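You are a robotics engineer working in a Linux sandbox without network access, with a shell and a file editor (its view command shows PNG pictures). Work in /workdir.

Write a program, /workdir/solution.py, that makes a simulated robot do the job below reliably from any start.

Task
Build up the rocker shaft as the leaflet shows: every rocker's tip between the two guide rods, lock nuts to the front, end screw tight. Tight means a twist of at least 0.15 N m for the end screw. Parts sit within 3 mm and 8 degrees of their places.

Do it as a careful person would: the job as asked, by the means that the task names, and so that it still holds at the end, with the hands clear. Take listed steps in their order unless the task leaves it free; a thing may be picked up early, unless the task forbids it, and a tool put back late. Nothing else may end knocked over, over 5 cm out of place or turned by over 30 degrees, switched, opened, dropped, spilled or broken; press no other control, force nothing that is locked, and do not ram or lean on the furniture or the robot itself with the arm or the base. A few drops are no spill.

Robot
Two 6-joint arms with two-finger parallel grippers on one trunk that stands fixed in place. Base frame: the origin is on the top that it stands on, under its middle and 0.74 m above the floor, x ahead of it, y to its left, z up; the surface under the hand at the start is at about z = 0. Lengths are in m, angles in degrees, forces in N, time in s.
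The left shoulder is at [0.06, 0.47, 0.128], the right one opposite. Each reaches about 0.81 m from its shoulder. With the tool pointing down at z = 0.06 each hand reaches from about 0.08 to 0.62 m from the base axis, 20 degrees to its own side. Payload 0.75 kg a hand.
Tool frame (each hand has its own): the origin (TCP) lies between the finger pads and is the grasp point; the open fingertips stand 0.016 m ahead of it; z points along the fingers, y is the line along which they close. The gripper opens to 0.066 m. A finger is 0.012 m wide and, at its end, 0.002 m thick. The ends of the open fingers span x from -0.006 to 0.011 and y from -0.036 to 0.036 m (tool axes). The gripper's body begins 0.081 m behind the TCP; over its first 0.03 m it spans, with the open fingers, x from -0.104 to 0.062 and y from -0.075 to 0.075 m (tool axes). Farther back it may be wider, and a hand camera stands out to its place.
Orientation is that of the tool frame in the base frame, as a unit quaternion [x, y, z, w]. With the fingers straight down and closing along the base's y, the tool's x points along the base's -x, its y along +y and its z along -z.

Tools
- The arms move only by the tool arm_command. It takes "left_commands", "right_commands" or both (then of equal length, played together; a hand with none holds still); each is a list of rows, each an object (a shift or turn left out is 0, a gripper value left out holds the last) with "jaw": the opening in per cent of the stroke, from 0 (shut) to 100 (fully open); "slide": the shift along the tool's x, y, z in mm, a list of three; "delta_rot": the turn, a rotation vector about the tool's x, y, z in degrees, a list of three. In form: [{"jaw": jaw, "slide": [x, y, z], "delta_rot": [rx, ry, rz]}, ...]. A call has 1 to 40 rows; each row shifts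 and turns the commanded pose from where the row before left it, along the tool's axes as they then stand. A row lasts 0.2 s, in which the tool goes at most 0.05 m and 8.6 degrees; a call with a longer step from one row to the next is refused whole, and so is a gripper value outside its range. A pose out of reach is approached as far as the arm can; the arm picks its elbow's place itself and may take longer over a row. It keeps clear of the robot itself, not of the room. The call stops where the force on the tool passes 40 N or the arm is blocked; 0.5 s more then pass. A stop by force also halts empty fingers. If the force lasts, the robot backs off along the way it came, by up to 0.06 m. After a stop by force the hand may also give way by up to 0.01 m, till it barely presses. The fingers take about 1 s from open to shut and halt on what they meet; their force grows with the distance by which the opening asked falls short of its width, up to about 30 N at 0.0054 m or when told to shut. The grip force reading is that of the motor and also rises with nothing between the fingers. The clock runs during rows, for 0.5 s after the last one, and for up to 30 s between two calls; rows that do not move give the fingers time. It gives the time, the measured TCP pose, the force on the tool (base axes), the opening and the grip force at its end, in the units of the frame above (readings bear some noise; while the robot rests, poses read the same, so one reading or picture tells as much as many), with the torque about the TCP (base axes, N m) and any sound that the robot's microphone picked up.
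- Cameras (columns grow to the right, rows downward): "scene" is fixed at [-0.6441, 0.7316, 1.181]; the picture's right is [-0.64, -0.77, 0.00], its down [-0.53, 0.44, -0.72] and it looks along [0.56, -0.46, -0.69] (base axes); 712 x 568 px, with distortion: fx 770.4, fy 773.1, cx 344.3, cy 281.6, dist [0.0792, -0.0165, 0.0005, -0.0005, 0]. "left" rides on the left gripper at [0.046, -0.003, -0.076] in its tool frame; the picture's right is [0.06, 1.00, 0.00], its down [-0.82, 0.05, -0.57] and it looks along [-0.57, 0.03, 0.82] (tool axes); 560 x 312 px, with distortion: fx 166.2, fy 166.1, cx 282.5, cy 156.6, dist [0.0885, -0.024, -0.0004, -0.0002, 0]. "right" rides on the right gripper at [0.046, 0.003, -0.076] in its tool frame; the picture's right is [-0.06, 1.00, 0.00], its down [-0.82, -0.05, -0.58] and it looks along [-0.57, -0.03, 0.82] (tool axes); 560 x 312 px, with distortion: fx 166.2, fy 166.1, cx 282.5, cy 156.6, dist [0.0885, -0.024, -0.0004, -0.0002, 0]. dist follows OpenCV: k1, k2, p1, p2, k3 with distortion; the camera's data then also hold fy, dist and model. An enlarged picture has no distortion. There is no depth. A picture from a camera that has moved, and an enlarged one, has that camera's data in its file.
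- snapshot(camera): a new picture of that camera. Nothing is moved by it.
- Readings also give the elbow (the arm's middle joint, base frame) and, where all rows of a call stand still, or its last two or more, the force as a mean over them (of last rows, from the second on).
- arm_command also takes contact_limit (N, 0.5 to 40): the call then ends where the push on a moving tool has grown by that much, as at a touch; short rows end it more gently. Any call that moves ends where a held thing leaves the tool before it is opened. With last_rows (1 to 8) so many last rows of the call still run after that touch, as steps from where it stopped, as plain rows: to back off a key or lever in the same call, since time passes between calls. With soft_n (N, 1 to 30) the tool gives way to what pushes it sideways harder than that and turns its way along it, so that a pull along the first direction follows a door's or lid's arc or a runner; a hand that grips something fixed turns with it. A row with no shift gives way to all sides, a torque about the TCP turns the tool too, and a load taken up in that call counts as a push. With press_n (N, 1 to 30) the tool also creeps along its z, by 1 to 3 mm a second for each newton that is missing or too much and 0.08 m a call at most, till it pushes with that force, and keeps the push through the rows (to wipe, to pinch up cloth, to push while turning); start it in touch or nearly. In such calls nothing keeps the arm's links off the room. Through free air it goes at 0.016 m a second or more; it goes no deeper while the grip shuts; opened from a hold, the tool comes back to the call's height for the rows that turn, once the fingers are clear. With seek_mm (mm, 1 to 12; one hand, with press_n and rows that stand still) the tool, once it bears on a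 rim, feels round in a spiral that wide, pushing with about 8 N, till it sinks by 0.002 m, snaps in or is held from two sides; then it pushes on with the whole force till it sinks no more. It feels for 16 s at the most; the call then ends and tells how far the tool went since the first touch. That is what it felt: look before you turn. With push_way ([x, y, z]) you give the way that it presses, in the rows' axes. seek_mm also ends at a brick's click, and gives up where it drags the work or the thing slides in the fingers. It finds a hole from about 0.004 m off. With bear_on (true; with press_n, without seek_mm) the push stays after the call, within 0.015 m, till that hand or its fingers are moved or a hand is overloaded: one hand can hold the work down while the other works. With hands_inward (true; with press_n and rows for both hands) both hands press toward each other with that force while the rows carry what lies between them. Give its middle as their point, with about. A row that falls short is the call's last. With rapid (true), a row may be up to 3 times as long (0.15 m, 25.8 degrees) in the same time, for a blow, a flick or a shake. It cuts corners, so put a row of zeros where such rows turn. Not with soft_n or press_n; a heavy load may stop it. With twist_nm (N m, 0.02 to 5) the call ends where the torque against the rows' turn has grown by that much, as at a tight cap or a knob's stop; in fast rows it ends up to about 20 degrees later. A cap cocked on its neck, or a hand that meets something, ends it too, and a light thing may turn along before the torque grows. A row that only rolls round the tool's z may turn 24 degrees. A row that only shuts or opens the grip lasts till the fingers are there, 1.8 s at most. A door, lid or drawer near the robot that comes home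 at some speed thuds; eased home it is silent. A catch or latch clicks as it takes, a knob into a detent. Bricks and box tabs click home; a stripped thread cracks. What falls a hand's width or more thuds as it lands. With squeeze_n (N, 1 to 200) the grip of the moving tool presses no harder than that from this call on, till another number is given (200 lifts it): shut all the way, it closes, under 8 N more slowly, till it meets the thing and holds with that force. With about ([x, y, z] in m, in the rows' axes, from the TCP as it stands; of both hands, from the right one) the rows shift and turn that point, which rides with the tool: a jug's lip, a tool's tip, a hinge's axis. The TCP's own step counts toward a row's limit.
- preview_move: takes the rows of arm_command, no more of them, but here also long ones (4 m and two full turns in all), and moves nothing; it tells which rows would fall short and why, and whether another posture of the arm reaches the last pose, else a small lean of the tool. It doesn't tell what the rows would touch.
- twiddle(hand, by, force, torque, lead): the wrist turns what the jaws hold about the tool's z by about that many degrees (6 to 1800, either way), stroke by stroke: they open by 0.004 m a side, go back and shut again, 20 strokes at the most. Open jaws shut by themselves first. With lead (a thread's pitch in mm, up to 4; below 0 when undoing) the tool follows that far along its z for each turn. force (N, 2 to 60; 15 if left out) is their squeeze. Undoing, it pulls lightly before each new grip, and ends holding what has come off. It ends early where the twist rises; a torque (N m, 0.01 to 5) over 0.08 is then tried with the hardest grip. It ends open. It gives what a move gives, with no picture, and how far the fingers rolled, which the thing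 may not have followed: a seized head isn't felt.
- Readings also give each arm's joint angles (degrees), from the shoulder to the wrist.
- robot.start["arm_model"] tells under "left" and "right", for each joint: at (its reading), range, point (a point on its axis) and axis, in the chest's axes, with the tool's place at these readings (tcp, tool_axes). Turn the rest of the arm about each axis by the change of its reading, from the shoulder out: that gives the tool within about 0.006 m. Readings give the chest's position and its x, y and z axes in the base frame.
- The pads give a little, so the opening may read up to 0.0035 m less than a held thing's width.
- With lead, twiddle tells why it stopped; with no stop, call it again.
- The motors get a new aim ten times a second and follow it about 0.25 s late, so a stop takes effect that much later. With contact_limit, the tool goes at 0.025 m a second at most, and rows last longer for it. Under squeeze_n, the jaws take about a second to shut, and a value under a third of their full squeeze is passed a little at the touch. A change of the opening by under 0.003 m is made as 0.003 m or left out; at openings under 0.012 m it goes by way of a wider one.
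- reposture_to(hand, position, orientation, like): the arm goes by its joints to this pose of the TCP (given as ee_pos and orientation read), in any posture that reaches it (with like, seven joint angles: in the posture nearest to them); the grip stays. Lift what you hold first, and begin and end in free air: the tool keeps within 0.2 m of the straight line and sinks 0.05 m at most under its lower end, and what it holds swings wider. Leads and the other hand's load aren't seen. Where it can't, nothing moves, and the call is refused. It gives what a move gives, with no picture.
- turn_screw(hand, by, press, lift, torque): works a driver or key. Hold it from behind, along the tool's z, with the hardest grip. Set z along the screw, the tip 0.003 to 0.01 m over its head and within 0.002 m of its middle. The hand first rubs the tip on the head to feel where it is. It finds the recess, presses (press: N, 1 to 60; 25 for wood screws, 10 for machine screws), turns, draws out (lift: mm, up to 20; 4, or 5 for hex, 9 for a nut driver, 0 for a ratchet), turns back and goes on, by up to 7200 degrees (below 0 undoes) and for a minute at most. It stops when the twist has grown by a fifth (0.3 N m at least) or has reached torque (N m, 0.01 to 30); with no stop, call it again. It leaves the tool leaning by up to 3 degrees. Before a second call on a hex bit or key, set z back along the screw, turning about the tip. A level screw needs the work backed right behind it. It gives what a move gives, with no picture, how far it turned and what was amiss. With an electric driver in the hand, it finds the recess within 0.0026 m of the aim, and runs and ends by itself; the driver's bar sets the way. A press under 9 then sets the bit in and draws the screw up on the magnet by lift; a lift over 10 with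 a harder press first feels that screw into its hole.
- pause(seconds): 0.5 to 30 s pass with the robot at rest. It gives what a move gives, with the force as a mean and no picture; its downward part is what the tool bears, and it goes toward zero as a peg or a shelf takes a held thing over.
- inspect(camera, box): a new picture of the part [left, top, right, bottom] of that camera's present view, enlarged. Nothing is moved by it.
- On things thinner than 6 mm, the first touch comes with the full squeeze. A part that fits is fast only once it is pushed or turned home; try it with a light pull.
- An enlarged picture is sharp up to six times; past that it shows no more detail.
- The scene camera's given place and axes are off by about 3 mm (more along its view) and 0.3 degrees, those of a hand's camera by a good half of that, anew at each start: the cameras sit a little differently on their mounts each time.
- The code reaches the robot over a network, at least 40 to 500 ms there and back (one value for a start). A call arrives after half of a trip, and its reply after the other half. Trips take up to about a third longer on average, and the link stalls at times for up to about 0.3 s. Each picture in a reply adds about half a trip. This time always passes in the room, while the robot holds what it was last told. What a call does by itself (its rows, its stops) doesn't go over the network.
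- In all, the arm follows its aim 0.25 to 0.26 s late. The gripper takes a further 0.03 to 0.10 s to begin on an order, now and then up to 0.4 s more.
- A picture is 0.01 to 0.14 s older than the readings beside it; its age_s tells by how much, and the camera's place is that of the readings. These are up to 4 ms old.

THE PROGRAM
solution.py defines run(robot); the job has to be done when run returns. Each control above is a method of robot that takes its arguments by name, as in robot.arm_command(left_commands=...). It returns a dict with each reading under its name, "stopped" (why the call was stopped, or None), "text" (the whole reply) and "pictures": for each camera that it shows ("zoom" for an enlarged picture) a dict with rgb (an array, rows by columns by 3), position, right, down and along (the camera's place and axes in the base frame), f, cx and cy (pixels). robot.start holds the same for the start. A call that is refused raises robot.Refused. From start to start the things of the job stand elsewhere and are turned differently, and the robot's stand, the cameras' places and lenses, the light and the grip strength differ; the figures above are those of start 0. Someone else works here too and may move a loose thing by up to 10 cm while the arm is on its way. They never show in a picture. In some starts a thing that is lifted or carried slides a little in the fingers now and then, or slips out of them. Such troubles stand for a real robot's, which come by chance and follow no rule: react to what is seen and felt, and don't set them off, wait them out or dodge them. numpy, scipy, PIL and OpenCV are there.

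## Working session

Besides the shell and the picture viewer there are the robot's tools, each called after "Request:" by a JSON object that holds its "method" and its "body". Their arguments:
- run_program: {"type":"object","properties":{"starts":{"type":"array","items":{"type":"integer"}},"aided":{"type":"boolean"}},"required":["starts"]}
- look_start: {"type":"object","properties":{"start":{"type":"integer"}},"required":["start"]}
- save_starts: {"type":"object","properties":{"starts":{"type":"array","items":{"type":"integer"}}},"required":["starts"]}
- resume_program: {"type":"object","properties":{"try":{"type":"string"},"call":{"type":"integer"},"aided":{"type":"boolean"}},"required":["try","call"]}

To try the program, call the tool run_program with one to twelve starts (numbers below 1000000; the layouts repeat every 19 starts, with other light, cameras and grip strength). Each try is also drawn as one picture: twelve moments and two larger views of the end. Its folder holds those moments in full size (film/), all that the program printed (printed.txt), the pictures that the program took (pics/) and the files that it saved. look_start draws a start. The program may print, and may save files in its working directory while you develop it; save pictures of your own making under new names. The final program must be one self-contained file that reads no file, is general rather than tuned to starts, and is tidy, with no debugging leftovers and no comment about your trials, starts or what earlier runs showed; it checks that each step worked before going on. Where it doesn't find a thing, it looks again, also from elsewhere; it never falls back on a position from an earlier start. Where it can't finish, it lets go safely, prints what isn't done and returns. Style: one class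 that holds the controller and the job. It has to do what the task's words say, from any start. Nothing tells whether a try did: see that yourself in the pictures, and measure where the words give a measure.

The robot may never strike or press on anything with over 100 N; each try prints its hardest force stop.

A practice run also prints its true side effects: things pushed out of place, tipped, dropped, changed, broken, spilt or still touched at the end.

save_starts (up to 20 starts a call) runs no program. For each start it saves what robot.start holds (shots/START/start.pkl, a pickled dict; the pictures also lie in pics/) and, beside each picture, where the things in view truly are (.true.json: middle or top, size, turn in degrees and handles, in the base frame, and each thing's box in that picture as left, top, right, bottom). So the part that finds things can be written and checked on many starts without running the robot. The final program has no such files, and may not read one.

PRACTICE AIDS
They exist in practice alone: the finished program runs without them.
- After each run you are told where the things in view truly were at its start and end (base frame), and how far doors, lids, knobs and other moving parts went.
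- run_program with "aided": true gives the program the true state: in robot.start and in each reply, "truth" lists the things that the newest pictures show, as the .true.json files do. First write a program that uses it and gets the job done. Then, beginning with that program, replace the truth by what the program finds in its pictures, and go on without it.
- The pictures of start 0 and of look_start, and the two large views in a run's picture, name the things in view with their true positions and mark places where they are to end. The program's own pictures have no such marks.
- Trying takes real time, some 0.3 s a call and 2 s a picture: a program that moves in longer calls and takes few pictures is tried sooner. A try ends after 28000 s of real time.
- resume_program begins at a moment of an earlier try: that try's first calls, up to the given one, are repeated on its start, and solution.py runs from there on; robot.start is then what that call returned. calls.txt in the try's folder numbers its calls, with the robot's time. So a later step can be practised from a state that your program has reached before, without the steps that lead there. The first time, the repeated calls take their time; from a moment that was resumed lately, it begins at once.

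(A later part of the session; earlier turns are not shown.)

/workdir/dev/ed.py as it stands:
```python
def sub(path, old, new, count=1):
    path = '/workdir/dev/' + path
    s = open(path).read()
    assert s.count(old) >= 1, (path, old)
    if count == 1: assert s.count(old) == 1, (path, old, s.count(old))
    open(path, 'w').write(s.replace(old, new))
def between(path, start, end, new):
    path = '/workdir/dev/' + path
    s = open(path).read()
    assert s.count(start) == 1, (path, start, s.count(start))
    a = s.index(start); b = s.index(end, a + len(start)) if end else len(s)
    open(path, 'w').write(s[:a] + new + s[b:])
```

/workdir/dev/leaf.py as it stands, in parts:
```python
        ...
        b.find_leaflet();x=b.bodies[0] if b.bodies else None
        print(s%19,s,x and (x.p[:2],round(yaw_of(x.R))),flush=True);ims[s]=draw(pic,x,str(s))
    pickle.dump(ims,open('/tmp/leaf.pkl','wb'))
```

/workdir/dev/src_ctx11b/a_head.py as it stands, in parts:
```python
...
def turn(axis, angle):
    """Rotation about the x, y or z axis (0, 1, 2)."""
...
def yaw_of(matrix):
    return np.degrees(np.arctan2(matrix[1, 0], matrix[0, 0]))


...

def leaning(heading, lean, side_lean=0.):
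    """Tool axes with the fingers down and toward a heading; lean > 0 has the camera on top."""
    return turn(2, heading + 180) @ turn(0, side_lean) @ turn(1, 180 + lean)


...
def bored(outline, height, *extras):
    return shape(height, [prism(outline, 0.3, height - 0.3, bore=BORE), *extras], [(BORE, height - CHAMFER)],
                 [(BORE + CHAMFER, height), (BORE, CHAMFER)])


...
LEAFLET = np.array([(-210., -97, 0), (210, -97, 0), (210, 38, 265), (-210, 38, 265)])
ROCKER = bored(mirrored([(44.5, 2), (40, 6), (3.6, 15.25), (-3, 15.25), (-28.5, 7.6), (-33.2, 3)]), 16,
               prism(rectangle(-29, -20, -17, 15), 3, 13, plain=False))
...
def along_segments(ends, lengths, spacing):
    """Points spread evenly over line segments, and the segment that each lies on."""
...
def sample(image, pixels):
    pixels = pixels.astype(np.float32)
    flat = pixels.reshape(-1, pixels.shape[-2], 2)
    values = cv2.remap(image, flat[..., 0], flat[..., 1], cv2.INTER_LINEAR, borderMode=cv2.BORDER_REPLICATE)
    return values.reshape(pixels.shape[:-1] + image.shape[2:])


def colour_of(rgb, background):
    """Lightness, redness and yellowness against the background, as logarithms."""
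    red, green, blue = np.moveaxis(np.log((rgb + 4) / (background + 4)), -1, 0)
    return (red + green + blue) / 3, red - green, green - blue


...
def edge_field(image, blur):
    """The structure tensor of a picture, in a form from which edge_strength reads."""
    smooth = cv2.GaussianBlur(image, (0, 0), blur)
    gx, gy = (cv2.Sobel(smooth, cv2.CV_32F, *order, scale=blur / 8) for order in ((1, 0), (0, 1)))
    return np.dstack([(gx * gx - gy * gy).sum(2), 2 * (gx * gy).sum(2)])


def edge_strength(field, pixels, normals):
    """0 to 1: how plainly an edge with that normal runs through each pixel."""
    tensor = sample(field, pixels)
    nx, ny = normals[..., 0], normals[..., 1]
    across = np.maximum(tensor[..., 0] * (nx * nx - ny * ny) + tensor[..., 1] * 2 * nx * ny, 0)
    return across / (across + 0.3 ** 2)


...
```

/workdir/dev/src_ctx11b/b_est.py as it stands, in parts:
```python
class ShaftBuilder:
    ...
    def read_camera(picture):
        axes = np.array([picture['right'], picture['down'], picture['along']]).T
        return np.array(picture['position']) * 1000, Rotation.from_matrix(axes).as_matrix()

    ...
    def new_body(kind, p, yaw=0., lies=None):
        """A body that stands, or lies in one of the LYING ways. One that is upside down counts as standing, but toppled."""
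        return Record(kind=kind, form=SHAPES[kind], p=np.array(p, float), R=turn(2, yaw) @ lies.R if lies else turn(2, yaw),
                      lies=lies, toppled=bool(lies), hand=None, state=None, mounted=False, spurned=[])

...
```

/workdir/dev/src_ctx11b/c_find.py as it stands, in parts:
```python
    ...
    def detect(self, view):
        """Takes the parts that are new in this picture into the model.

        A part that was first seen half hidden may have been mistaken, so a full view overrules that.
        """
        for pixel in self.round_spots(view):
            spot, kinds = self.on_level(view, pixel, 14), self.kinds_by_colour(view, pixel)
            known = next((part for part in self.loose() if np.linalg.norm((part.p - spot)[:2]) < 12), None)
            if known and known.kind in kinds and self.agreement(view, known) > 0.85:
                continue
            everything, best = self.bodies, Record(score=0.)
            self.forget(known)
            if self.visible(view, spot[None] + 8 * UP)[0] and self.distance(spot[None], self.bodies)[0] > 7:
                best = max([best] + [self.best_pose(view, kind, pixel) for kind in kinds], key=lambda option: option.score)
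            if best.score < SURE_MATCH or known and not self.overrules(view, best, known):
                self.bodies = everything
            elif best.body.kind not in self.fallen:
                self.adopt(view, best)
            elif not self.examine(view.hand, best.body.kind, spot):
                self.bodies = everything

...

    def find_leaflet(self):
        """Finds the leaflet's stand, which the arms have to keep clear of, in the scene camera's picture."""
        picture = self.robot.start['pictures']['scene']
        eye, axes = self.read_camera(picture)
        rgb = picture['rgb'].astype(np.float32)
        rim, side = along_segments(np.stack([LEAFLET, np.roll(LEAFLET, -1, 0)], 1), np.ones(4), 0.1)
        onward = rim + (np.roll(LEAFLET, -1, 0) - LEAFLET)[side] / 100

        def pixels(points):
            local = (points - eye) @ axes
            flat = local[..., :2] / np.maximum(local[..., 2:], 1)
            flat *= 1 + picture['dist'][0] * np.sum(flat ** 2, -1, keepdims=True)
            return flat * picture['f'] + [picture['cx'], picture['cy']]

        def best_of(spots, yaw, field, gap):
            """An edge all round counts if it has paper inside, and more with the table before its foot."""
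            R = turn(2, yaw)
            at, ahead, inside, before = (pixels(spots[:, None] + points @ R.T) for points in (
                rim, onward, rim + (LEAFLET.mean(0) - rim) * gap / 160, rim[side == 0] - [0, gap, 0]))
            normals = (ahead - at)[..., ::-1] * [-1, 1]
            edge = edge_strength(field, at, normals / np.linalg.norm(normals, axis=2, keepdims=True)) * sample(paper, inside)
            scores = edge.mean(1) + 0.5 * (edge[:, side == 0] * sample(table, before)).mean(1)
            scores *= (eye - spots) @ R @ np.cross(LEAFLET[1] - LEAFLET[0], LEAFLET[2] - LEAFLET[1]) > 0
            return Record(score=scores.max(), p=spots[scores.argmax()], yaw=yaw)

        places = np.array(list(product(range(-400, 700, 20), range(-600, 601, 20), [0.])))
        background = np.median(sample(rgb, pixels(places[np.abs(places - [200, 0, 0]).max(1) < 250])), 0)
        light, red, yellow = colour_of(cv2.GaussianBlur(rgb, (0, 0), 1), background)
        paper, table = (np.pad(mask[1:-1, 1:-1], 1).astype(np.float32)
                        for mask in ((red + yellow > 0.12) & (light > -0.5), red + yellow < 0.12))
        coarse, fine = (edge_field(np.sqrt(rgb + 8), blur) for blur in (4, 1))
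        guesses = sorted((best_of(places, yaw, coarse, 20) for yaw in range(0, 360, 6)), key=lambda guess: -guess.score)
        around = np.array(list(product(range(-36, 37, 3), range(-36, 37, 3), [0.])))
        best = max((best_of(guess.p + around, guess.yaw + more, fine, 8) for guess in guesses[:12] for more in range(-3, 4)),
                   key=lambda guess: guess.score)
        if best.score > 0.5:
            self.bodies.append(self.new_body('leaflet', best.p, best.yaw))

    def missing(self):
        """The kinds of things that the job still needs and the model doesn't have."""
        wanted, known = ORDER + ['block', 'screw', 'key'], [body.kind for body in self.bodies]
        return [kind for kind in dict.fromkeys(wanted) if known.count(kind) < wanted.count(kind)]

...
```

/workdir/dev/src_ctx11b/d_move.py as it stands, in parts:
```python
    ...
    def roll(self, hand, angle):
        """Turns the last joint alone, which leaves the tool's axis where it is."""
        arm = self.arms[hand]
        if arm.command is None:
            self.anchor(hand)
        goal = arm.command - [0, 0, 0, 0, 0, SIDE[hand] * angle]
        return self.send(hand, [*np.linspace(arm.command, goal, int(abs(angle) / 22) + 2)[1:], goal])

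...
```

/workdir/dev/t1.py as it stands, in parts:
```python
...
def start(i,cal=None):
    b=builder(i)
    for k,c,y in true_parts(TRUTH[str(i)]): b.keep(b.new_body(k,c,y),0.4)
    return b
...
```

View /workdir/v/a.png

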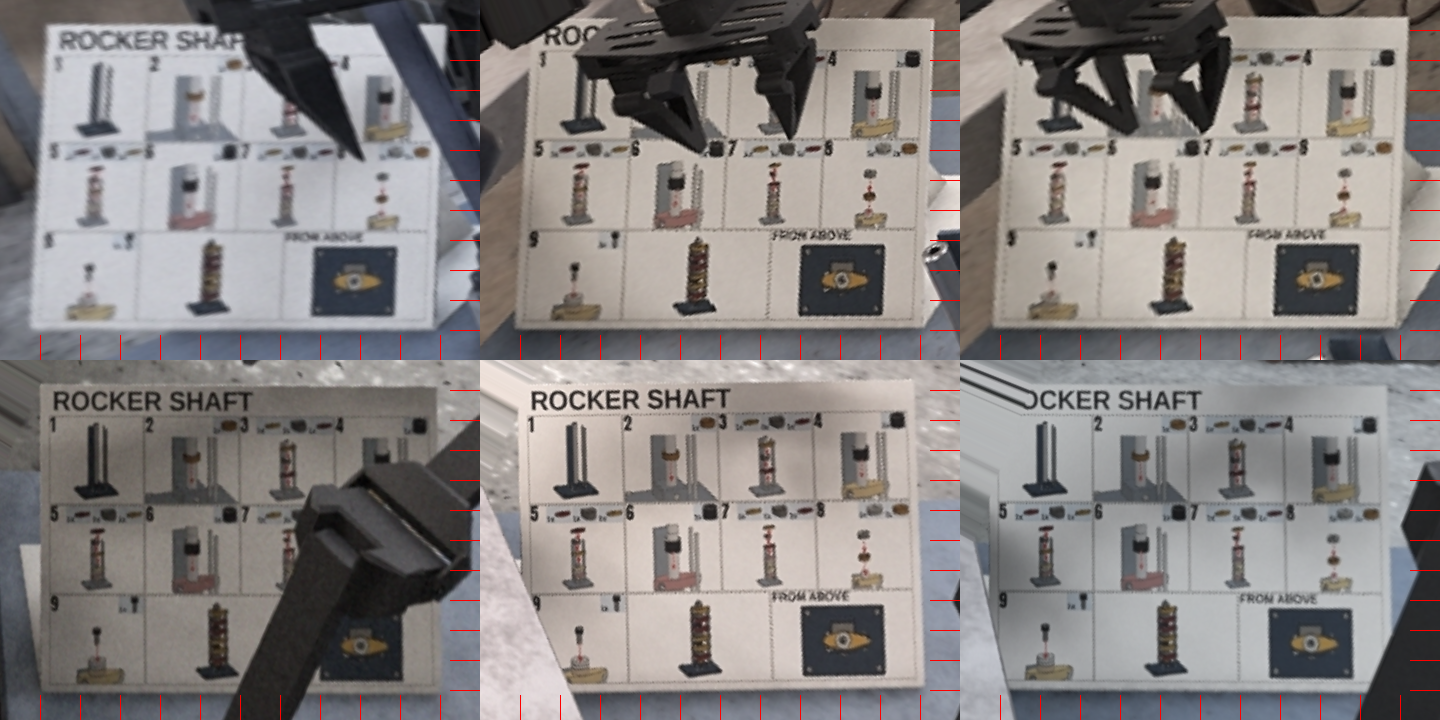

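Request:
{"method": "save_starts", "body": {"starts": [200,201,202,203,204,205,206,207,208,209,210,211,212,213,214,215,216,217,218,222]}}

```text
shots/200: start.pkl, pics/000_scene.true.json, pics/000_right.true.json, pics/000_left.true.json
shots/201: start.pkl, pics/000_scene.true.json, pics/000_right.true.json, pics/000_left.true.json
shots/202: start.pkl, pics/000_scene.true.json, pics/000_right.true.json, pics/000_left.true.json
shots/203: start.pkl, pics/000_scene.true.json, pics/000_right.true.json, pics/000_left.true.json
shots/204: start.pkl, pics/000_scene.true.json, pics/000_right.true.json, pics/000_left.true.json
shots/205: start.pkl, pics/000_scene.true.json, pics/000_right.true.json, pics/000_left.true.json
shots/206: start.pkl, pics/000_scene.true.json, pics/000_right.true.json, pics/000_left.true.json
shots/207: start.pkl, pics/000_scene.true.json, pics/000_right.true.json, pics/000_left.true.json
shots/208: start.pkl, pics/000_scene.true.json, pics/000_right.true.json, pics/000_left.true.json
shots/209: start.pkl, pics/000_scene.true.json, pics/000_right.true.json, pics/000_left.true.json
shots/210: start.pkl, pics/000_scene.true.json, pics/000_right.true.json, pics/000_left.true.json
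shots/211: start.pkl, pics/000_scene.true.json, pics/000_right.true.json, pics/000_left.true.json
shots/212: start.pkl, pics/000_scene.true.json, pics/000_right.true.json, pics/000_left.true.json
shots/213: start.pkl, pics/000_scene.true.json, pics/000_right.true.json, pics/000_left.true.json
shots/214: start.pkl, pics/000_scene.true.json, pics/000_right.true.json, pics/000_left.true.json
shots/215: start.pkl, pics/000_scene.true.json, pics/000_right.true.json, pics/000_left.true.json
shots/216: start.pkl, pics/000_scene.true.json, pics/000_right.true.json, pics/000_left.true.json
shots/217: start.pkl, pics/000_scene.true.json, pics/000_right.true.json, pics/000_left.true.json
shots/218: start.pkl, pics/000_scene.true.json, pics/000_right.true.json, pics/000_left.true.json
shots/222: start.pkl, pics/000_scene.true.json, pics/000_right.true.json, pics/000_left.true.json
```

```bash
cd /workdir/dev; cp -r src src_ctx12a; python3 - <<'E'
from ed import *
between('src/c_find.py','    def find_leaflet(self):','    def missing(self):','''    def find_leaflet(self):
        """Finds the leaflet's stand, which the arms have to keep clear of, in the scene camera's picture."""
        picture = self.robot.start['pictures']['scene']
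        eye, axes = self.read_camera(picture)
        rgb = picture['rgb'].astype(np.float32)
        rim, side = along_segments(np.stack([LEAFLET, np.roll(LEAFLET, -1, 0)], 1), np.ones(4), 0.1)
        onward = rim + (np.roll(LEAFLET, -1, 0) - LEAFLET)[side] / 100
        blank, panel = (LEAFLET[0] + np.array(shares) @ (LEAFLET[[1, 3]] - LEAFLET[0])
                        for shares in (LEAFLET_BLANK, LEAFLET_PANEL))

        def pixels(points):
            local = (points - eye) @ axes
            flat = local[..., :2] / np.maximum(local[..., 2:], 1)
            flat *= 1 + picture['dist'][0] * np.sum(flat ** 2, -1, keepdims=True)
            return flat * picture['f'] + [picture['cx'], picture['cy']]

        def best_of(spots, yaw, field, gap):
            """Goes by edges with paper inside, the table before the foot, and the dark panel on the paper."""
            R = turn(2, yaw)
            at, ahead, inside, before, white, dark = (pixels(spots[:, None] + points @ R.T) for points in (
                rim, onward, rim + (LEAFLET.mean(0) - rim) * gap / 160, rim[side == 0] - [0, gap, 0], blank, panel))
            normals = (ahead - at)[..., ::-1] * [-1, 1]
            normals /= np.linalg.norm(normals, axis=2, keepdims=True)
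            edge = edge_strength(field, at, normals) * sample(paper, inside)
            contrast = np.median(sample(light, white), 1)[:, None] - sample(light, dark)
            scores = edge.mean(1) + 0.5 * (edge[:, side == 0] * sample(table, before)).mean(1)
            scores += sample(paper, white).mean(1) * (0.3 + 0.3 * np.clip(contrast / 0.6, 0, 1).mean(1))
            scores *= (eye - spots) @ R @ np.cross(LEAFLET[1] - LEAFLET[0], LEAFLET[2] - LEAFLET[1]) > 0
            return Record(score=scores.max(), p=spots[scores.argmax()], yaw=yaw)

        places = np.array(list(product(range(-400, 700, 20), range(-600, 601, 20), [0.])))
        background = np.median(sample(rgb, pixels(places[np.abs(places - [200, 0, 0]).max(1) < 250])), 0)
        light, red, yellow = colour_of(cv2.GaussianBlur(rgb, (0, 0), 1), background)
        paper, table = (np.pad(mask[1:-1, 1:-1], 1).astype(np.float32)
                        for mask in ((red + yellow > 0.12) & (light > -0.5), red + yellow < 0.12))
        coarse, fine = (edge_field(np.sqrt(rgb + 8), blur) for blur in (4, 1))
        guesses = sorted((best_of(places, yaw, coarse, 20) for yaw in range(0, 360, 6)), key=score_of)
        around = np.array(list(product(range(-36, 37, 3), range(-36, 37, 3), [0.])))
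        best = max((best_of(guess.p + around, guess.yaw + more, fine, 8)
                    for guess in guesses[-12:] for more in range(-3, 4)), key=score_of)
        self.sc = best.score
        if best.score > 0.5:
            self.bodies.append(self.new_body('leaflet', best.p, best.yaw))

''')
sub('src/a_head.py','''ROCKER = bored(''','''LEAFLET_BLANK = list(product((0.04, 0.26, 0.52, 0.62, 0.95), (0.08, 0.24, 0.45, 0.75)))     # shares of its sides
LEAFLET_PANEL = list(product((0.73, 0.8, 0.86), (0.09, 0.25)))
ROCKER = bored(''')
sub('src/a_head.py','''def leaning(''','''def score_of(option):
    return option.score


def leaning(''')
sub('src/c_find.py',"key=lambda option: option.score)","key=score_of)")
sub('leaf.py',"round(yaw_of(x.R))),","round(yaw_of(x.R))),round(getattr(b,'sc',0),2),")
E
cat ed.py; time python3 leaf.py | paste - - 
```

```text
def sub(path, old, new, count=1):
    path = '/workdir/dev/' + path
    s = open(path).read()
    assert s.count(old) >= 1, (path, old)
    if count == 1: assert s.count(old) == 1, (path, old, s.count(old))
    open(path, 'w').write(s.replace(old, new))
def between(path, start, end, new):
    path = '/workdir/dev/' + path
    s = open(path).read()
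    assert s.count(start) == 1, (path, start, s.count(start))
    a = s.index(start); b = s.index(end, a + len(start)) if end else len(s)
    open(path, 'w').write(s[:a] + new + s[b:])
0 0 (array([420., 366.]), -87) 1.42	0 19 (array([426., 351.]), -87) 1.6
0 209 (array([415., 363.]), -87) 1.68	1 1 (array([509., 360.]), -97) 1.5
1 20 (array([517., 380.]), -97) 1.46	1 210 (array([517., 371.]), -96) 1.5
2 2 (array([474., 394.]), -89) 1.46	2 211 (array([463., 386.]), -90) 1.71
3 3 (array([526., 388.]), -95) 1.61	3 212 (array([540., 383.]), -97) 1.59
4 4 (array([497., 392.]), -97) 1.4	4 23 (array([500., 374.]), -99) 1.58
4 213 (array([500., 366.]), -97) 1.36	5 5 (array([489., 309.]), -106) 1.45
5 100 (array([494., 300.]), -106) 1.49	5 214 (array([497., 309.]), -107) 1.55
6 6 (array([466., 431.]), -92) 1.57	6 25 (array([463., 452.]), -91) 1.39
6 101 (array([460., 426.]), -91) 1.76	6 215 (array([474., 453.]), -92) 1.43
7 7 (array([554., 380.]), -92) 1.61	7 102 (array([537., 383.]), -91) 1.58
7 216 (array([546., 380.]), -91) 1.74	8 8 (array([454., 334.]), -97) 1.45
8 103 (array([449., 323.]), -97) 1.47	8 217 (array([440., 308.]), -98) 1.62
9 9 (array([557., 395.]), -89) 1.52	9 104 (array([552., 400.]), -89) 1.7
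9 218 (array([557., 389.]), -89) 1.66	10 10 (array([498., 395.]), -102) 1.62
10 105 (array([503., 392.]), -101) 1.51	10 200 (array([503., 403.]), -102) 1.56
11 11 (array([437., 434.]), -89) 1.66	11 30 (array([452., 420.]), -88) 1.43
11 106 (array([437., 422.]), -88) 1.53	11 201 (array([432., 440.]), -90) 1.55
12 12 (array([434., 417.]), -80) 1.58	12 31 (array([452., 412.]), -81) 1.56
12 107 (array([443., 403.]), -82) 1.74	12 202 (array([451., 412.]), -81) 1.45
13 13 (array([-303.,  -71.]), 28) 1.57	13 32 (array([-398.,  226.]), -14) 1.05
13 108 (array([-301.,  -77.]), 28) 1.62	13 203 (array([-392.,  -17.]), 167) 1.27
13 222 (array([-314.,  -77.]), 28) 1.49	14 14 (array([480., 397.]), -91) 1.51
14 33 (array([469., 403.]), -91) 1.56	14 109 (array([480., 403.]), -92) 1.41
14 204 (array([474., 388.]), -91) 1.46	15 15 (array([440., 414.]), -95) 1.63
15 34 (array([446., 414.]), -95) 1.57	15 110 (array([449., 409.]), -95) 1.54
15 205 (array([446., 411.]), -96) 1.36	16 16 (array([492., 349.]), -98) 1.53
16 35 (array([492., 375.]), -97) 1.59	16 111 (array([477., 366.]), -96) 1.4
16 206 (array([500., 366.]), -96) 1.66	17 17 (array([497., 426.]), -105) 1.52
17 36 (array([497., 417.]), -105) 1.69	17 207 (array([500., 431.]), -106) 1.81
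18 18 (array([437., 363.]), -84) 1.47	18 37 (array([437., 366.]), -85) 1.66
18 208 (array([440., 377.]), -84) 1.48	
real	4m20.256s
user	4m22.724s
sys	0m3.876s
```

```bash
cd /workdir; grep -h "MISHAP" runs/037_start*/printed.txt runs/040_start*/printed.txt | sed -e 's/.*MISHAP //' -e "s/'//g" -e 's/exhaust\|intake\|collar\|sleeve\|pedestal/PART/' | sort | uniq -c | sort -rn | cut -c1-170; echo; grep -l "not where the hand took" runs/03[3-9]_start*/printed.txt runs/040*/printed.txt | while read f; do echo $f $(grep -c "MISHAP.*not where the hand took" $f); done
```

```text
     14 the screw is not where the hand took it [set_screw, insert, see_held]
     12 the PART did not go onto the shaft [mount, thread]
      9 the arm was stopped on its way [mount, thread, travel]
      7 the PART is out of reach [mount, fetch, rake]
      7 the PART is no longer where it was [mount, fetch, rake, approach, approach, look]
      6 the PART is not where the hand took it [mount, thread, align, see_held]
      5 the PART is no longer where it was [mount, fetch, pick, approach, approach, look]
      3 the arm was stopped on its way [put_key_back, fetch, pick, approach, approach, travel]
      1 the screw needs another grip [set_screw, pick, approach, approach]
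      1 the screw does not run down [run_screw_down]
      1 the screw did not come tight [tighten]
      1 the key needs another grip [put_key_back, pick, approach, approach]
      1 the key is no longer where it was [put_key_back, fetch, pick, approach, approach, look]
      1 the key did not go into its hole [set_key, insert]
      1 the fingers did not catch the PART [mount, fetch, pick]
      1 the arm was stopped on its way [put_key_back, fetch, search, look_over, travel]
      1 the arm was stopped on its way [mount, fetch, put_down, put_down, travel]
      1 the arm was stopped [put_key_back, pick, shift, slide, slide]
      1 the arm was stopped [mount, fetch, put_down, put_down, slide, slide]
      1 the PART is not where the hand took it [mount, fetch, pick, see_held]
      1 no grip reaches both places [tighten, across, first]
      1 no grip on the key reaches its place [put_key_back, fetch]

runs/037_start30/printed.txt 7
runs/037_start36/printed.txt 7
runs/040_start100/printed.txt 7
```

```bash
cd /workdir; grep -v '^\s*$' runs/040_start108/printed.txt | awk '/MARK tighten/{f=1} f' | grep -vE 'settle|slide|jaws' | head -120 | cut -c1-150 | awk '/roll J6/{printf "%s/%s ", $(NF-4), $(NF-2); next} {print}'
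```

```text
[733 t=1370 v237] MARK tighten 
[738 t=1393 v238]  track key ok p [142.96  -5.18 268.25] axis [-1.43 -0.21] yaw 61.0 agree 0.87   jig [142.89  -5.28]
-150.8/0.12 -138.8/0.08 -126.8/0.12 -114.6/0.12 -102.8/0.08 -90.8/0.13 -78.8/0.12 -66.8/0.14 -54.8/0.10 -43.0/0.12 -30.7/0.10 -18.8/0.10 -6.8/0.10 5.3/0.12 17.1/0.10 29.0/0.13 41.0/0.12 53.0/0.15 65.0/0.09 77.2/0.15 89.3/0.11 101.3/0.05 113.2/0.09 125.3/0.13 137.2/0.11 149.0/0.13 161.2/0.13 [772 t=1438 v239]  track key ok p [142.91  -5.29 266.52] axis [ 3.16 -1.94] yaw 118.2 agree 0.94   jig [142.89  -5.28]
[774 t=1448 v240]  track key ok p [142.85  -5.09 269.15] axis [1.79 1.35] yaw 117.7 agree 0.88   jig [142.9   -5.29]
-29.9/0.07 -17.8/0.10 -6.1/0.10 6.3/0.07 18.0/0.15 29.9/0.08 42.2/0.10 54.1/0.11 66.1/0.07 78.3/0.13 90.1/0.11 102.2/0.09 114.3/0.13 126.3/0.10 138.2/0.09 150.3/0.08 162.3/0.10 [801 t=1484 v241]  track key ok p [143.01  -5.21 267.02] axis [ 2.44 -0.29] yaw -64.7 agree 0.95   jig [142.9  -5.3]
[803 t=1493 v242]  track key ok p [142.93  -5.06 270.68] axis [ 3.59 -0.17] yaw -65.2 agree 0.96   jig [142.9   -5.31]
-27.6/0.14 -15.1/0.12 -3.3/0.08 8.5/0.10 20.7/0.16 32.6/0.11 44.6/0.11 56.7/0.09 68.7/0.10 80.7/0.13 92.6/0.10 104.7/0.12 116.8/0.08 128.7/0.12 140.7/0.11 152.4/0.12 164.6/0.10 [826 t=1524 v243]  track key ok p [143.06  -5.25 267.04] axis [ 3.93 -1.28] yaw 112.4 agree 0.99   jig [142.9   -5.31]
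[828 t=1534 v244]  track key ok p [142.96  -5.16 268.35] axis [3.71 1.51] yaw 111.8 agree 0.92   jig [142.9   -5.32]
-23.5/0.08 -11.6/0.10 0.7/0.06 12.5/0.12 24.4/0.13 36.2/0.10 48.4/0.11 60.5/0.04 72.4/0.11 84.6/0.11 96.3/0.11 108.3/0.08 120.5/0.12 132.3/0.16 144.6/0.08 156.3/0.13 [856 t=1571 v245]  track key ok p [142.92  -5.29 266.05] axis [2.77 1.9 ] yaw -62.6 agree 0.98   jig [142.9   -5.32]
[858 t=1581 v246]  track key ok p [142.91  -5.08 269.3 ] axis [3.06 2.07] yaw -62.9 agree 0.95   jig [142.9   -5.33]
-29.1/0.09 -17.0/0.09 -5.0/0.12 6.8/0.12 19.1/0.11 30.9/0.12 43.2/0.11 54.9/0.10 67.2/0.13 79.1/0.13 91.0/0.13 103.4/0.17 115.0/0.13 126.8/0.13 139.2/0.10 151.1/0.11 163.1/0.11 [883 t=1614 v247]  track key ok p [142.98  -5.26 265.94] axis [-0.63 -0.02] yaw 114.3 agree 0.98   jig [142.89  -5.33]
[885 t=1624 v248]  track key ok p [142.82  -5.16 268.48] axis [-0.28  0.46] yaw 114.0 agree 0.97   jig [142.9   -5.34]
-26.3/0.12 -14.0/0.11 -2.5/0.11 9.8/0.09 21.7/0.12 34.1/0.12 45.5/0.10 57.8/0.09 69.5/0.12 81.9/0.09 93.7/0.12 105.8/0.11 117.8/0.13 129.8/0.09 
```

```bash
cd /workdir; for s in 101 102 103 104 105 106 107 108 109 110 111; do echo -n "$s: "; grep -h "GAUGE" runs/040_start$s/printed.txt | sed -E 's/.*GAUGE z ([0-9.]+) yaw [0-9.]+ \[\(.screw., \[[-0-9.]+, [-0-9.]+, ([0-9.]+)\].*/\1(\2)/; s/.*GAUGE z ([0-9.]+) yaw.*/\1/' | tr '\n' ' '; echo " rolls $(grep -c 'roll J6' runs/040_start$s/printed.txt)"; done; grep -v '^\s*$' runs/040_start105/printed.txt | awk '/MARK tighten/{f=1} f' | grep -vE 'settle|slide|jaws' | head -70 | cut -c1-150 | awk '/roll J6/{printf "%s/%s ", $(NF-4), $(NF-2); next} {print}'
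```

```text
101: 271.74(267.0) 269.67(265.0) 267.73(263.0) 265.98(261.0)  rolls 45
102: 269.06(267.0) 270.14(265.0) 268.77(263.0) 266.99(261.0) 266.50(261.0) 265.84(260.0) 265.79(260.0) 265.92(260.0)  rolls 15
103: 272.71(267.0) 270.42(265.0) 268.07(263.0) 265.99(261.0)  rolls 29
104: 271.58(267.0) 270.96(266.0) 270.07(265.0) 268.13(263.0) 267.41(262.0)  rolls 66
105: 272.84(267.0) 270.44(265.0) 268.21(263.0) 266.19(261.0)  rolls 31
106: 271.70(267.0) 269.69(265.0) 267.04(263.0) 266.45(262.0) 265.83(261.0)  rolls 46
107: 272.70(267.0) 270.78(265.0) 268.87(263.0) 266.48(261.0) 266.70(261.0)  rolls 31
108: 268.96(267.0) 267.65(265.0) 266.13(264.0) 269.03(264.0) 269.69(264.0)  rolls 115
109: 272.18(267.0) 270.02(265.0) 268.12(263.0) 265.96(261.0)  rolls 31
110: 272.21(267.0) 269.98(265.0) 267.95(263.0) 266.29(261.0)  rolls 43
111: 269.38(267.0) 269.87(265.0) 268.25(263.0) 266.16(261.0)  rolls 40
[665 t=1001 v197] MARK tighten 
[670 t=1018 v198]  track key ok p [199.76  58.35 270.29] axis [-0.67  0.92] yaw 156.4 agree 0.87   jig [199.73  58.37]
35.8/0.13 23.6/0.14 11.7/0.17 0.0/0.16 -12.3/0.14 -24.4/0.13 -36.3/0.18 -48.2/0.17 -60.1/0.12 -72.1/0.14 -84.2/0.19 -95.9/0.15 -108.2/0.16 -120.0/0.12 -132.0/0.14 -144.2/0.16 -156.2/0.14 [693 t=1043 v199]  track key ok p [199.68  58.4  272.39] axis [ 0.02 -0.22] yaw -28.0 agree 0.88   jig [199.74  58.37]
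[693 t=1043 v199] MISHAP no grip reaches both places ['tighten', 'across', 'first']
Trying again: no grip reaches both places
[695 t=1052 v200]  track key ok p [199.64  58.41 269.33] axis [-2.17  0.  ] yaw -28.1 agree 0.95   jig [199.74  58.37]
30.7/0.10 18.8/0.16 6.6/0.17 -5.4/0.14 -17.4/0.11 -29.3/0.15 -41.6/0.13 -53.3/0.16 -65.3/0.14 -77.4/0.12 -89.6/0.26 -100.9/0.39 -112.8/0.57 -124.0/0.88 [718 t=1078 v201]  track key ok p [199.77  58.4  267.92] axis [ 0.92 -0.19] yaw -174.4 agree 0.93   jig [199.74  58.37]
[718 t=1078 v201] MARK put_key_back 
[718 t=1078 v201] PICK key [199.77  58.4 ] yaw -174 right cost 16.0 42.6 lean -14 head -166 [  59.14   26.09   41.79   40.11   87.5  -126.96]
[724 t=1103 v202]  track key ok p [199.74  58.46 267.55] axis [ 0.14 -0.37] yaw -174.7 agree 0.89   jig [199.74  58.37]
[726 t=1104 v203]  track key ok p [199.68  58.48 267.41] axis [ 0.06 -0.37] yaw -174.8 agree 0.75   jig [199.74  58.36]
[735 t=1114 v204]  track key ok p [198.55  58.89 286.21] axis [ 0.33 -0.32] yaw -175.5 agree 0.77 inhand [ 6.08 53.47 70.42] jig [199.74  58.36]
[738 t=1128 v205]  track block ok p [ 148.83 -319.15   -0.  ] axis [0. 0.] yaw -115.0 agree 0.99   jig [199.74  58.36]
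[739 t=1128 v206]  track key ok p [ 147.05 -319.96   51.87] axis [0.34 0.2 ] yaw -115.1 agree 0.75 inhand [ 6.11 53.41 70.41] jig [199.74  58.36]
[739 t=1128 v206]  track block ok p [ 148.84 -319.15   -0.  ] axis [0. 0.] yaw -115.0 agree 1.00   jig [199.74  58.36]
[740 t=1128 v207]  track key ok p [ 147.18 -320.06   51.83] axis [0.09 0.36] yaw -115.3 agree 0.97 inhand [ 6.07 53.62 70.34] jig [199.74  58.36]
[740 t=1128 v207]  track block ok p [ 148.88 -319.18   -0.  ] axis [0. 0.] yaw -115.0 agree 1.00   jig [199.74  58.36]
[741 t=1130 v207]  nudge z 43.0 err [-0.53  0.5  -0.49 -0.04  0.04  0.13] F=[-0.2, 4.0, 4.0] T=[-0.08, 0.16, -0.06] w=22.6 g=33.7
[743 t=1131 v208]  track block ok p [ 148.88 -319.19   -0.  ] axis [0. 0.] yaw -115.0 agree 1.00   jig [199.74  58.36]
[744 t=1132 v208]  nudge z 34.5 err [-0.08  0.13  0.05  0.7  -0.69  0.29] F=[2.3, 2.9, 2.7] T=[-0.02, 0.13, -0.04] w=22.6 g=32.9
[745 t=1133 v208]  nudge z 32.0 err [ 0.3   0.63 -1.65  0.29 -1.11 -0.03] F=[0.6, 1.8, 4.4] T=[-0.21, -0.05, -0.05] w=22.6 g=33.5
[746 t=1134 v208]  nudge z 32.0 err [ 0.43 -0.17 -0.26 -0.04 -1.02 -0.22] F=[3.1, 0.5, 2.6] T=[-0.07, 0.18, 0.02] w=22.6 g=33.0
[747 t=1134 v209]  track key ok p [ 148.3  -318.95   32.31] axis [ 1.21 -0.07] yaw -114.8 agree 0.71 inhand [ 6.11 53.45 70.45] jig [199.74  58.36]
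[747 t=1134 v209]  track block ok p [ 148.88 -319.18   -0.  ] axis [ 0. -0.] yaw -115.0 agree 0.93   jig [199.74  58.36]
[749 t=1137 v209]  nudge z 25.5 err [ 1.7   0.44  0.35  0.09 -0.44  0.25] F=[2.3, 2.4, 3.5] T=[-0.14, 0.01, 0.07] w=23.3 g=7.5
[750 t=1138 v209]  nudge z 19.0 err [ 0.29 -0.18 -0.74  0.28 -0.52  0.5 ] F=[-0.2, 1.4, 3.5] T=[-0.07, 0.16, 0.02] w=23.3 g=7.2
[751 t=1139 v209]  nudge z 12.5 err [ 1.43  0.2   0.15  0.   -0.32  0.79] F=[0.7, 1.7, 4.1] T=[-0.15, 0.08, 0.05] w=23.3 g=7.0
[752 t=1140 v209]  nudge z 6.0 err [ 0.5  -0.13 -0.59  0.07 -0.42  0.75] F=[0.0, 2.4, 3.5] T=[-0.16, 0.14, -0.05] w=23.3 g=7.2
[755 t=1144 v210]  track key ok p [ 148.97 -318.64    5.4 ] axis [ 0.09 -0.47] yaw -115.0 agree 0.69   jig [199.74  58.36]
[755 t=1144 v210]  track block ok p [ 148.81 -319.21    0.  ] axis [-0. -0.] yaw -115.0 agree 1.00   jig [199.74  58.36]
The rocker shaft is built up and its end screw is tight.
[755 t=1144 v210] MARK clear_hands 
```

```bash
cd /workdir; grep -v '^\s*$' runs/040_start104/printed.txt | awk '/MARK set_key/{f=1} f' | grep -vE 'roll J6|settle|track (cap|collar|intake|block)' | cut -c1-165 | sed -e 's/ jig \[.*//; s/ T=\[[^]]*\]//; s/ t=[0-9]*//' | awk 'NR<=32 || /MISHAP|MARK/ {print; next} /MARK put_key/{g=1} {a[++n]=$0} END{for(i=n-27;i<=n;i++) print a[i]}'
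```

```text
[724 v205] MARK set_key 
[724 v205] PICK key [ 328.32 -331.07] yaw -61 right cost 3.9 36 lean -35 head -0 [   6.53    3.93  119.66   31.25   73.43 -129.75]
[726 v205]  jaws 36 F=[-1.2, -0.1, -0.4] w=36.2 g=0.0
[729 v207]  track key ok p [ 328.37 -328.44    6.  ] axis [ 0. -0.] yaw -61.0 agree 0.97  
[730 v207]  slide [ 335.08 -340.54  105.3 ] err [-3.13  1.32 -2.28 -0.12  0.09  0.2 ] F=[7.6, -0.3, -0.3] w=36.2 g=0.0
[731 v208]  track key ok p [ 328.38 -328.68    6.  ] axis [ 0. -0.] yaw -61.0 agree 0.97  
[735 v208]  slide [ 331.35 -334.01   94.24] err [ 0.05  1.36  0.67  0.19 -0.2   0.08] F=[2.4, -1.0, 4.6] w=36.2 g=0.0
[738 v208]  jaws 0 F=[4.9, 1.2, 0.2] w=14.7 g=33.0
[739 v208]  slide [ 331.25 -333.66  133.39] err [-4.46  0.09 -3.7   0.03  0.62 -0.25] F=[-0.3, -0.1, -6.5] w=14.7 g=32.5
[740 v209]  track key ok p [ 332.93 -327.45   49.46] axis [-0.14 -0.58] yaw -60.6 agree 0.99 inhand [44.42  0.22 75.89]
[742 v210]  track key ok p [238.72   3.33 296.33] axis [0.33 0.04] yaw -116.2 agree 0.69 inhand [45.77  0.23 74.89]
[742 v210]  track screw ok p [244.99   5.37 267.56] axis [-0.  0.] yaw 3.4 agree 1.00  
[743 v211]  track key ok p [237.49   0.99 296.35] axis [1.24 1.68] yaw -116.2 agree 1.00 inhand [47.9   0.38 73.22]
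[743 v211]  track screw ok p [244.93   5.38 267.75] axis [-0.01 -0.  ] yaw 3.4 agree 1.00  
[744 v211]  nudge z 282.7 err [ 5.56  5.62  2.18 -0.29 -0.79 -0.63] F=[4.3, 13.5, 9.6] w=14.7 g=33.0
[749 v212]  track screw ok p [244.92   5.38 267.79] axis [-0.01 -0.  ] yaw 3.4 agree 1.00  
[750 v212]  nudge z 274.3 err [-0.82  1.1  -5.22 -0.97 -0.21 -0.49] F=[2.8, 7.4, 17.6] w=14.7 g=32.9
[751 v212]  nudge z 271.8 err [ 0.21  4.41 -7.31 -1.12 -0.19 -0.49] F=[3.2, 7.4, 19.7] w=14.7 g=32.7
[752 v212]  nudge z 271.8 err [ 0.54  6.27 -7.47 -0.73 -0.24 -0.29] F=[-1.7, -11.6, -0.2] w=14.7 g=33.2
[753 v213]  track screw ok p [244.91   5.38 267.81] axis [-0.01 -0.  ] yaw 3.4 agree 0.90  
[754 v213]  nudge z 271.9 err [-0.75  4.15 -4.21  0.11 -0.62 -0.4 ] F=[0.6, -2.6, 3.0] w=14.7 g=33.1
[755 v213]  nudge z 271.9 err [-0.53  0.83 -4.04 -0.13 -0.64 -0.45] F=[-2.1, -4.9, -1.1] w=14.7 g=33.3
[756 v213]  nudge z 271.9 err [-0.12 -0.3  -3.85 -0.48 -0.56 -0.42] F=[3.8, 9.7, 18.0] w=14.7 g=33.0
[757 v213]  nudge z 271.9 err [ 1.26  2.11 -3.31 -0.06 -0.34 -0.83] F=[3.3, 8.2, 17.8] w=14.7 g=32.8
[758 v213]  nudge z 271.9 err [ 1.5   3.02 -3.48  0.49 -0.04 -1.32] F=[-2.6, -11.7, -4.7] w=14.7 g=33.0
[759 v213]  nudge z 271.9 err [ 1.83  0.28 -3.84  0.37  0.01 -1.93] F=[-2.8, -10.6, -5.8] w=14.7 g=33.7
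[760 v213]  nudge z 271.9 err [ 1.9  -0.8  -3.64 -0.29 -0.37 -0.88] F=[0.3, 3.3, 13.3] w=14.7 g=32.9
[761 v213]  nudge z 271.9 err [ 2.27  0.35 -3.42 -0.16 -0.45 -0.71] F=[2.5, 9.0, 16.6] w=14.7 g=32.9
[762 v214]  track key ok p [241.21   1.41 271.1 ] axis [1.   0.79] yaw -115.7 agree 0.72 inhand [53.86  0.59 76.47]
[762 v214]  track screw ok p [244.86   5.34 267.92] axis [-0.01  0.  ] yaw 3.4 agree 1.00  
[763 v214]  slide [240.33  -2.73 385.37] err [-0.93 -1.06  1.15 -0.24 -0.24 -0.17] F=[-4.3, -12.7, -11.0] w=14.7 g=32.8
[764 v215]  track key ok p [241.14   1.78 291.42] axis [1.54 0.94] yaw -115.7 agree 0.69 inhand [54.58  0.64 75.83]
[790 v226] MISHAP the key did not go into its hole ['set_key', 'insert']
[806 v230] MARK tighten 
[919 v238] MARK put_key_back 
[958 v248] MARK clear_hands 
[919 v238]  track key ok p [244.99   5.43 265.51] axis [ 1.37 -0.05] yaw -126.5 agree 0.94  
[919 v238] PICK key [244.99   5.43] yaw -126 right cost 4.8 36 lean -30 head -0 [72.37 16.42 47.96 -9.75 86.13 14.72]
[923 v239]  track key ok p [245.06   5.78 267.13] axis [1.6  0.06] yaw -126.7 agree 0.84  
[924 v239]  slide [240.93  -3.42 367.58] err [ 4.58 -1.12  8.64  1.05 -0.41 -0.18] F=[0.4, 7.0, 7.6] w=35.7 g=0.1
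[925 v240]  track key ok p [245.05   5.77 267.32] axis [1.67 0.06] yaw -126.7 agree 0.85  
[928 v240]  slide [244.74   1.97 355.97] err [ 1.59  3.54 -3.   -0.01  0.08 -0.17] F=[3.6, 17.3, 12.7] w=35.7 g=0.1
[930 v240]  jaws 0 F=[-1.5, -8.7, 0.1] w=14.7 g=32.9
[931 v240]  slide [245.02   3.61 376.74] err [-0.    0.41  2.22 -0.09 -0.18  0.29] F=[-6.8, -16.2, -13.9] w=14.7 g=32.8
[932 v241]  track key ok p [245.11   6.19 285.18] axis [1.79 0.6 ] yaw -127.4 agree 0.93 inhand [41.83 -0.87 79.46]
[935 v243]  track key ok p [ 333.85 -329.26   55.78] axis [-0.14  0.38] yaw -60.1 agree 1.00 inhand [42.06 -0.77 79.83]
[936 v244]  track key ok p [ 333.93 -329.15   55.9 ] axis [-0.12  0.35] yaw -60.0 agree 1.00 inhand [42.   -0.68 79.87]
[937 v244]  nudge z 43.0 err [-5.15  0.1   1.11  0.42 -0.84 -0.97] F=[1.2, -0.9, 3.8] w=14.7 g=33.5
[943 v245]  nudge z 34.5 err [-2.59 -1.97 -1.07 -0.   -1.   -1.7 ] F=[0.2, -1.8, 12.0] w=14.7 g=32.9
[944 v245]  nudge z 32.0 err [-0.61  0.37 -2.96  0.16  0.05 -1.24] F=[9.1, 3.2, 1.2] w=14.7 g=33.2
[945 v245]  nudge z 32.0 err [-14.11  -1.95  -1.25   0.19   0.58  -1.28] F=[-9.8, -2.6, -2.1] w=14.7 g=32.6
[947 v246]  nudge z 32.0 err [-6.38  1.16 -2.82 -0.08  0.09 -1.52] F=[9.3, 3.0, -0.6] w=14.7 g=33.4
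[948 v246]  nudge z 32.0 err [-3.28 -0.06 -4.31  0.19 -0.28 -1.34] F=[4.5, -1.2, -1.0] w=14.7 g=33.3
[949 v246]  nudge z 32.0 err [ 0.12 -0.16  6.05  0.23 -1.81 -1.97] F=[0.5, -0.8, 3.6] w=14.7 g=33.4
[950 v247]  track key ok p [ 325.86 -329.04   25.65] axis [1.72 0.35] yaw -58.8 agree 0.75 inhand [41.99 -0.45 78.51]
[951 v247]  jaws 0 F=[-3.8, -1.6, 1.0] w=15.5 g=7.5
[952 v247]  nudge z 25.5 err [ 1.15 -0.8  -2.03  0.43 -0.27 -1.21] F=[10.1, 0.0, -0.5] w=15.5 g=7.9
[953 v247]  nudge z 19.0 err [ 3.12 -0.42  2.7   0.58 -1.61 -1.81] F=[2.1, -0.3, 5.9] w=15.5 g=6.8
[954 v247]  nudge z 12.5 err [ 0.74 -0.46 -2.2   0.83 -0.45 -1.39] F=[9.5, 1.8, -1.8] w=15.5 g=7.1
[955 v247]  nudge z 6.0 err [ 6.39 -1.56  4.67  0.6  -2.95 -1.94] F=[-2.5, -1.0, 6.9] w=16.0 g=6.0
[956 v247]  jaws 36 F=[0.7, -0.4, 2.7] w=36.0 g=0.1
[957 v247]  slide [ 339.65 -347.35  121.48] err [ -9.47  -0.59 -10.27  -0.28   1.11  -0.35] F=[-1.2, 0.4, -5.7] w=36.0 g=0.1
[958 v248]  track key ok p [ 326.36 -329.57    5.81] axis [-0.07 -0.15] yaw -58.1 agree 0.97  
The rocker shaft is built up and its end screw is tight.
```

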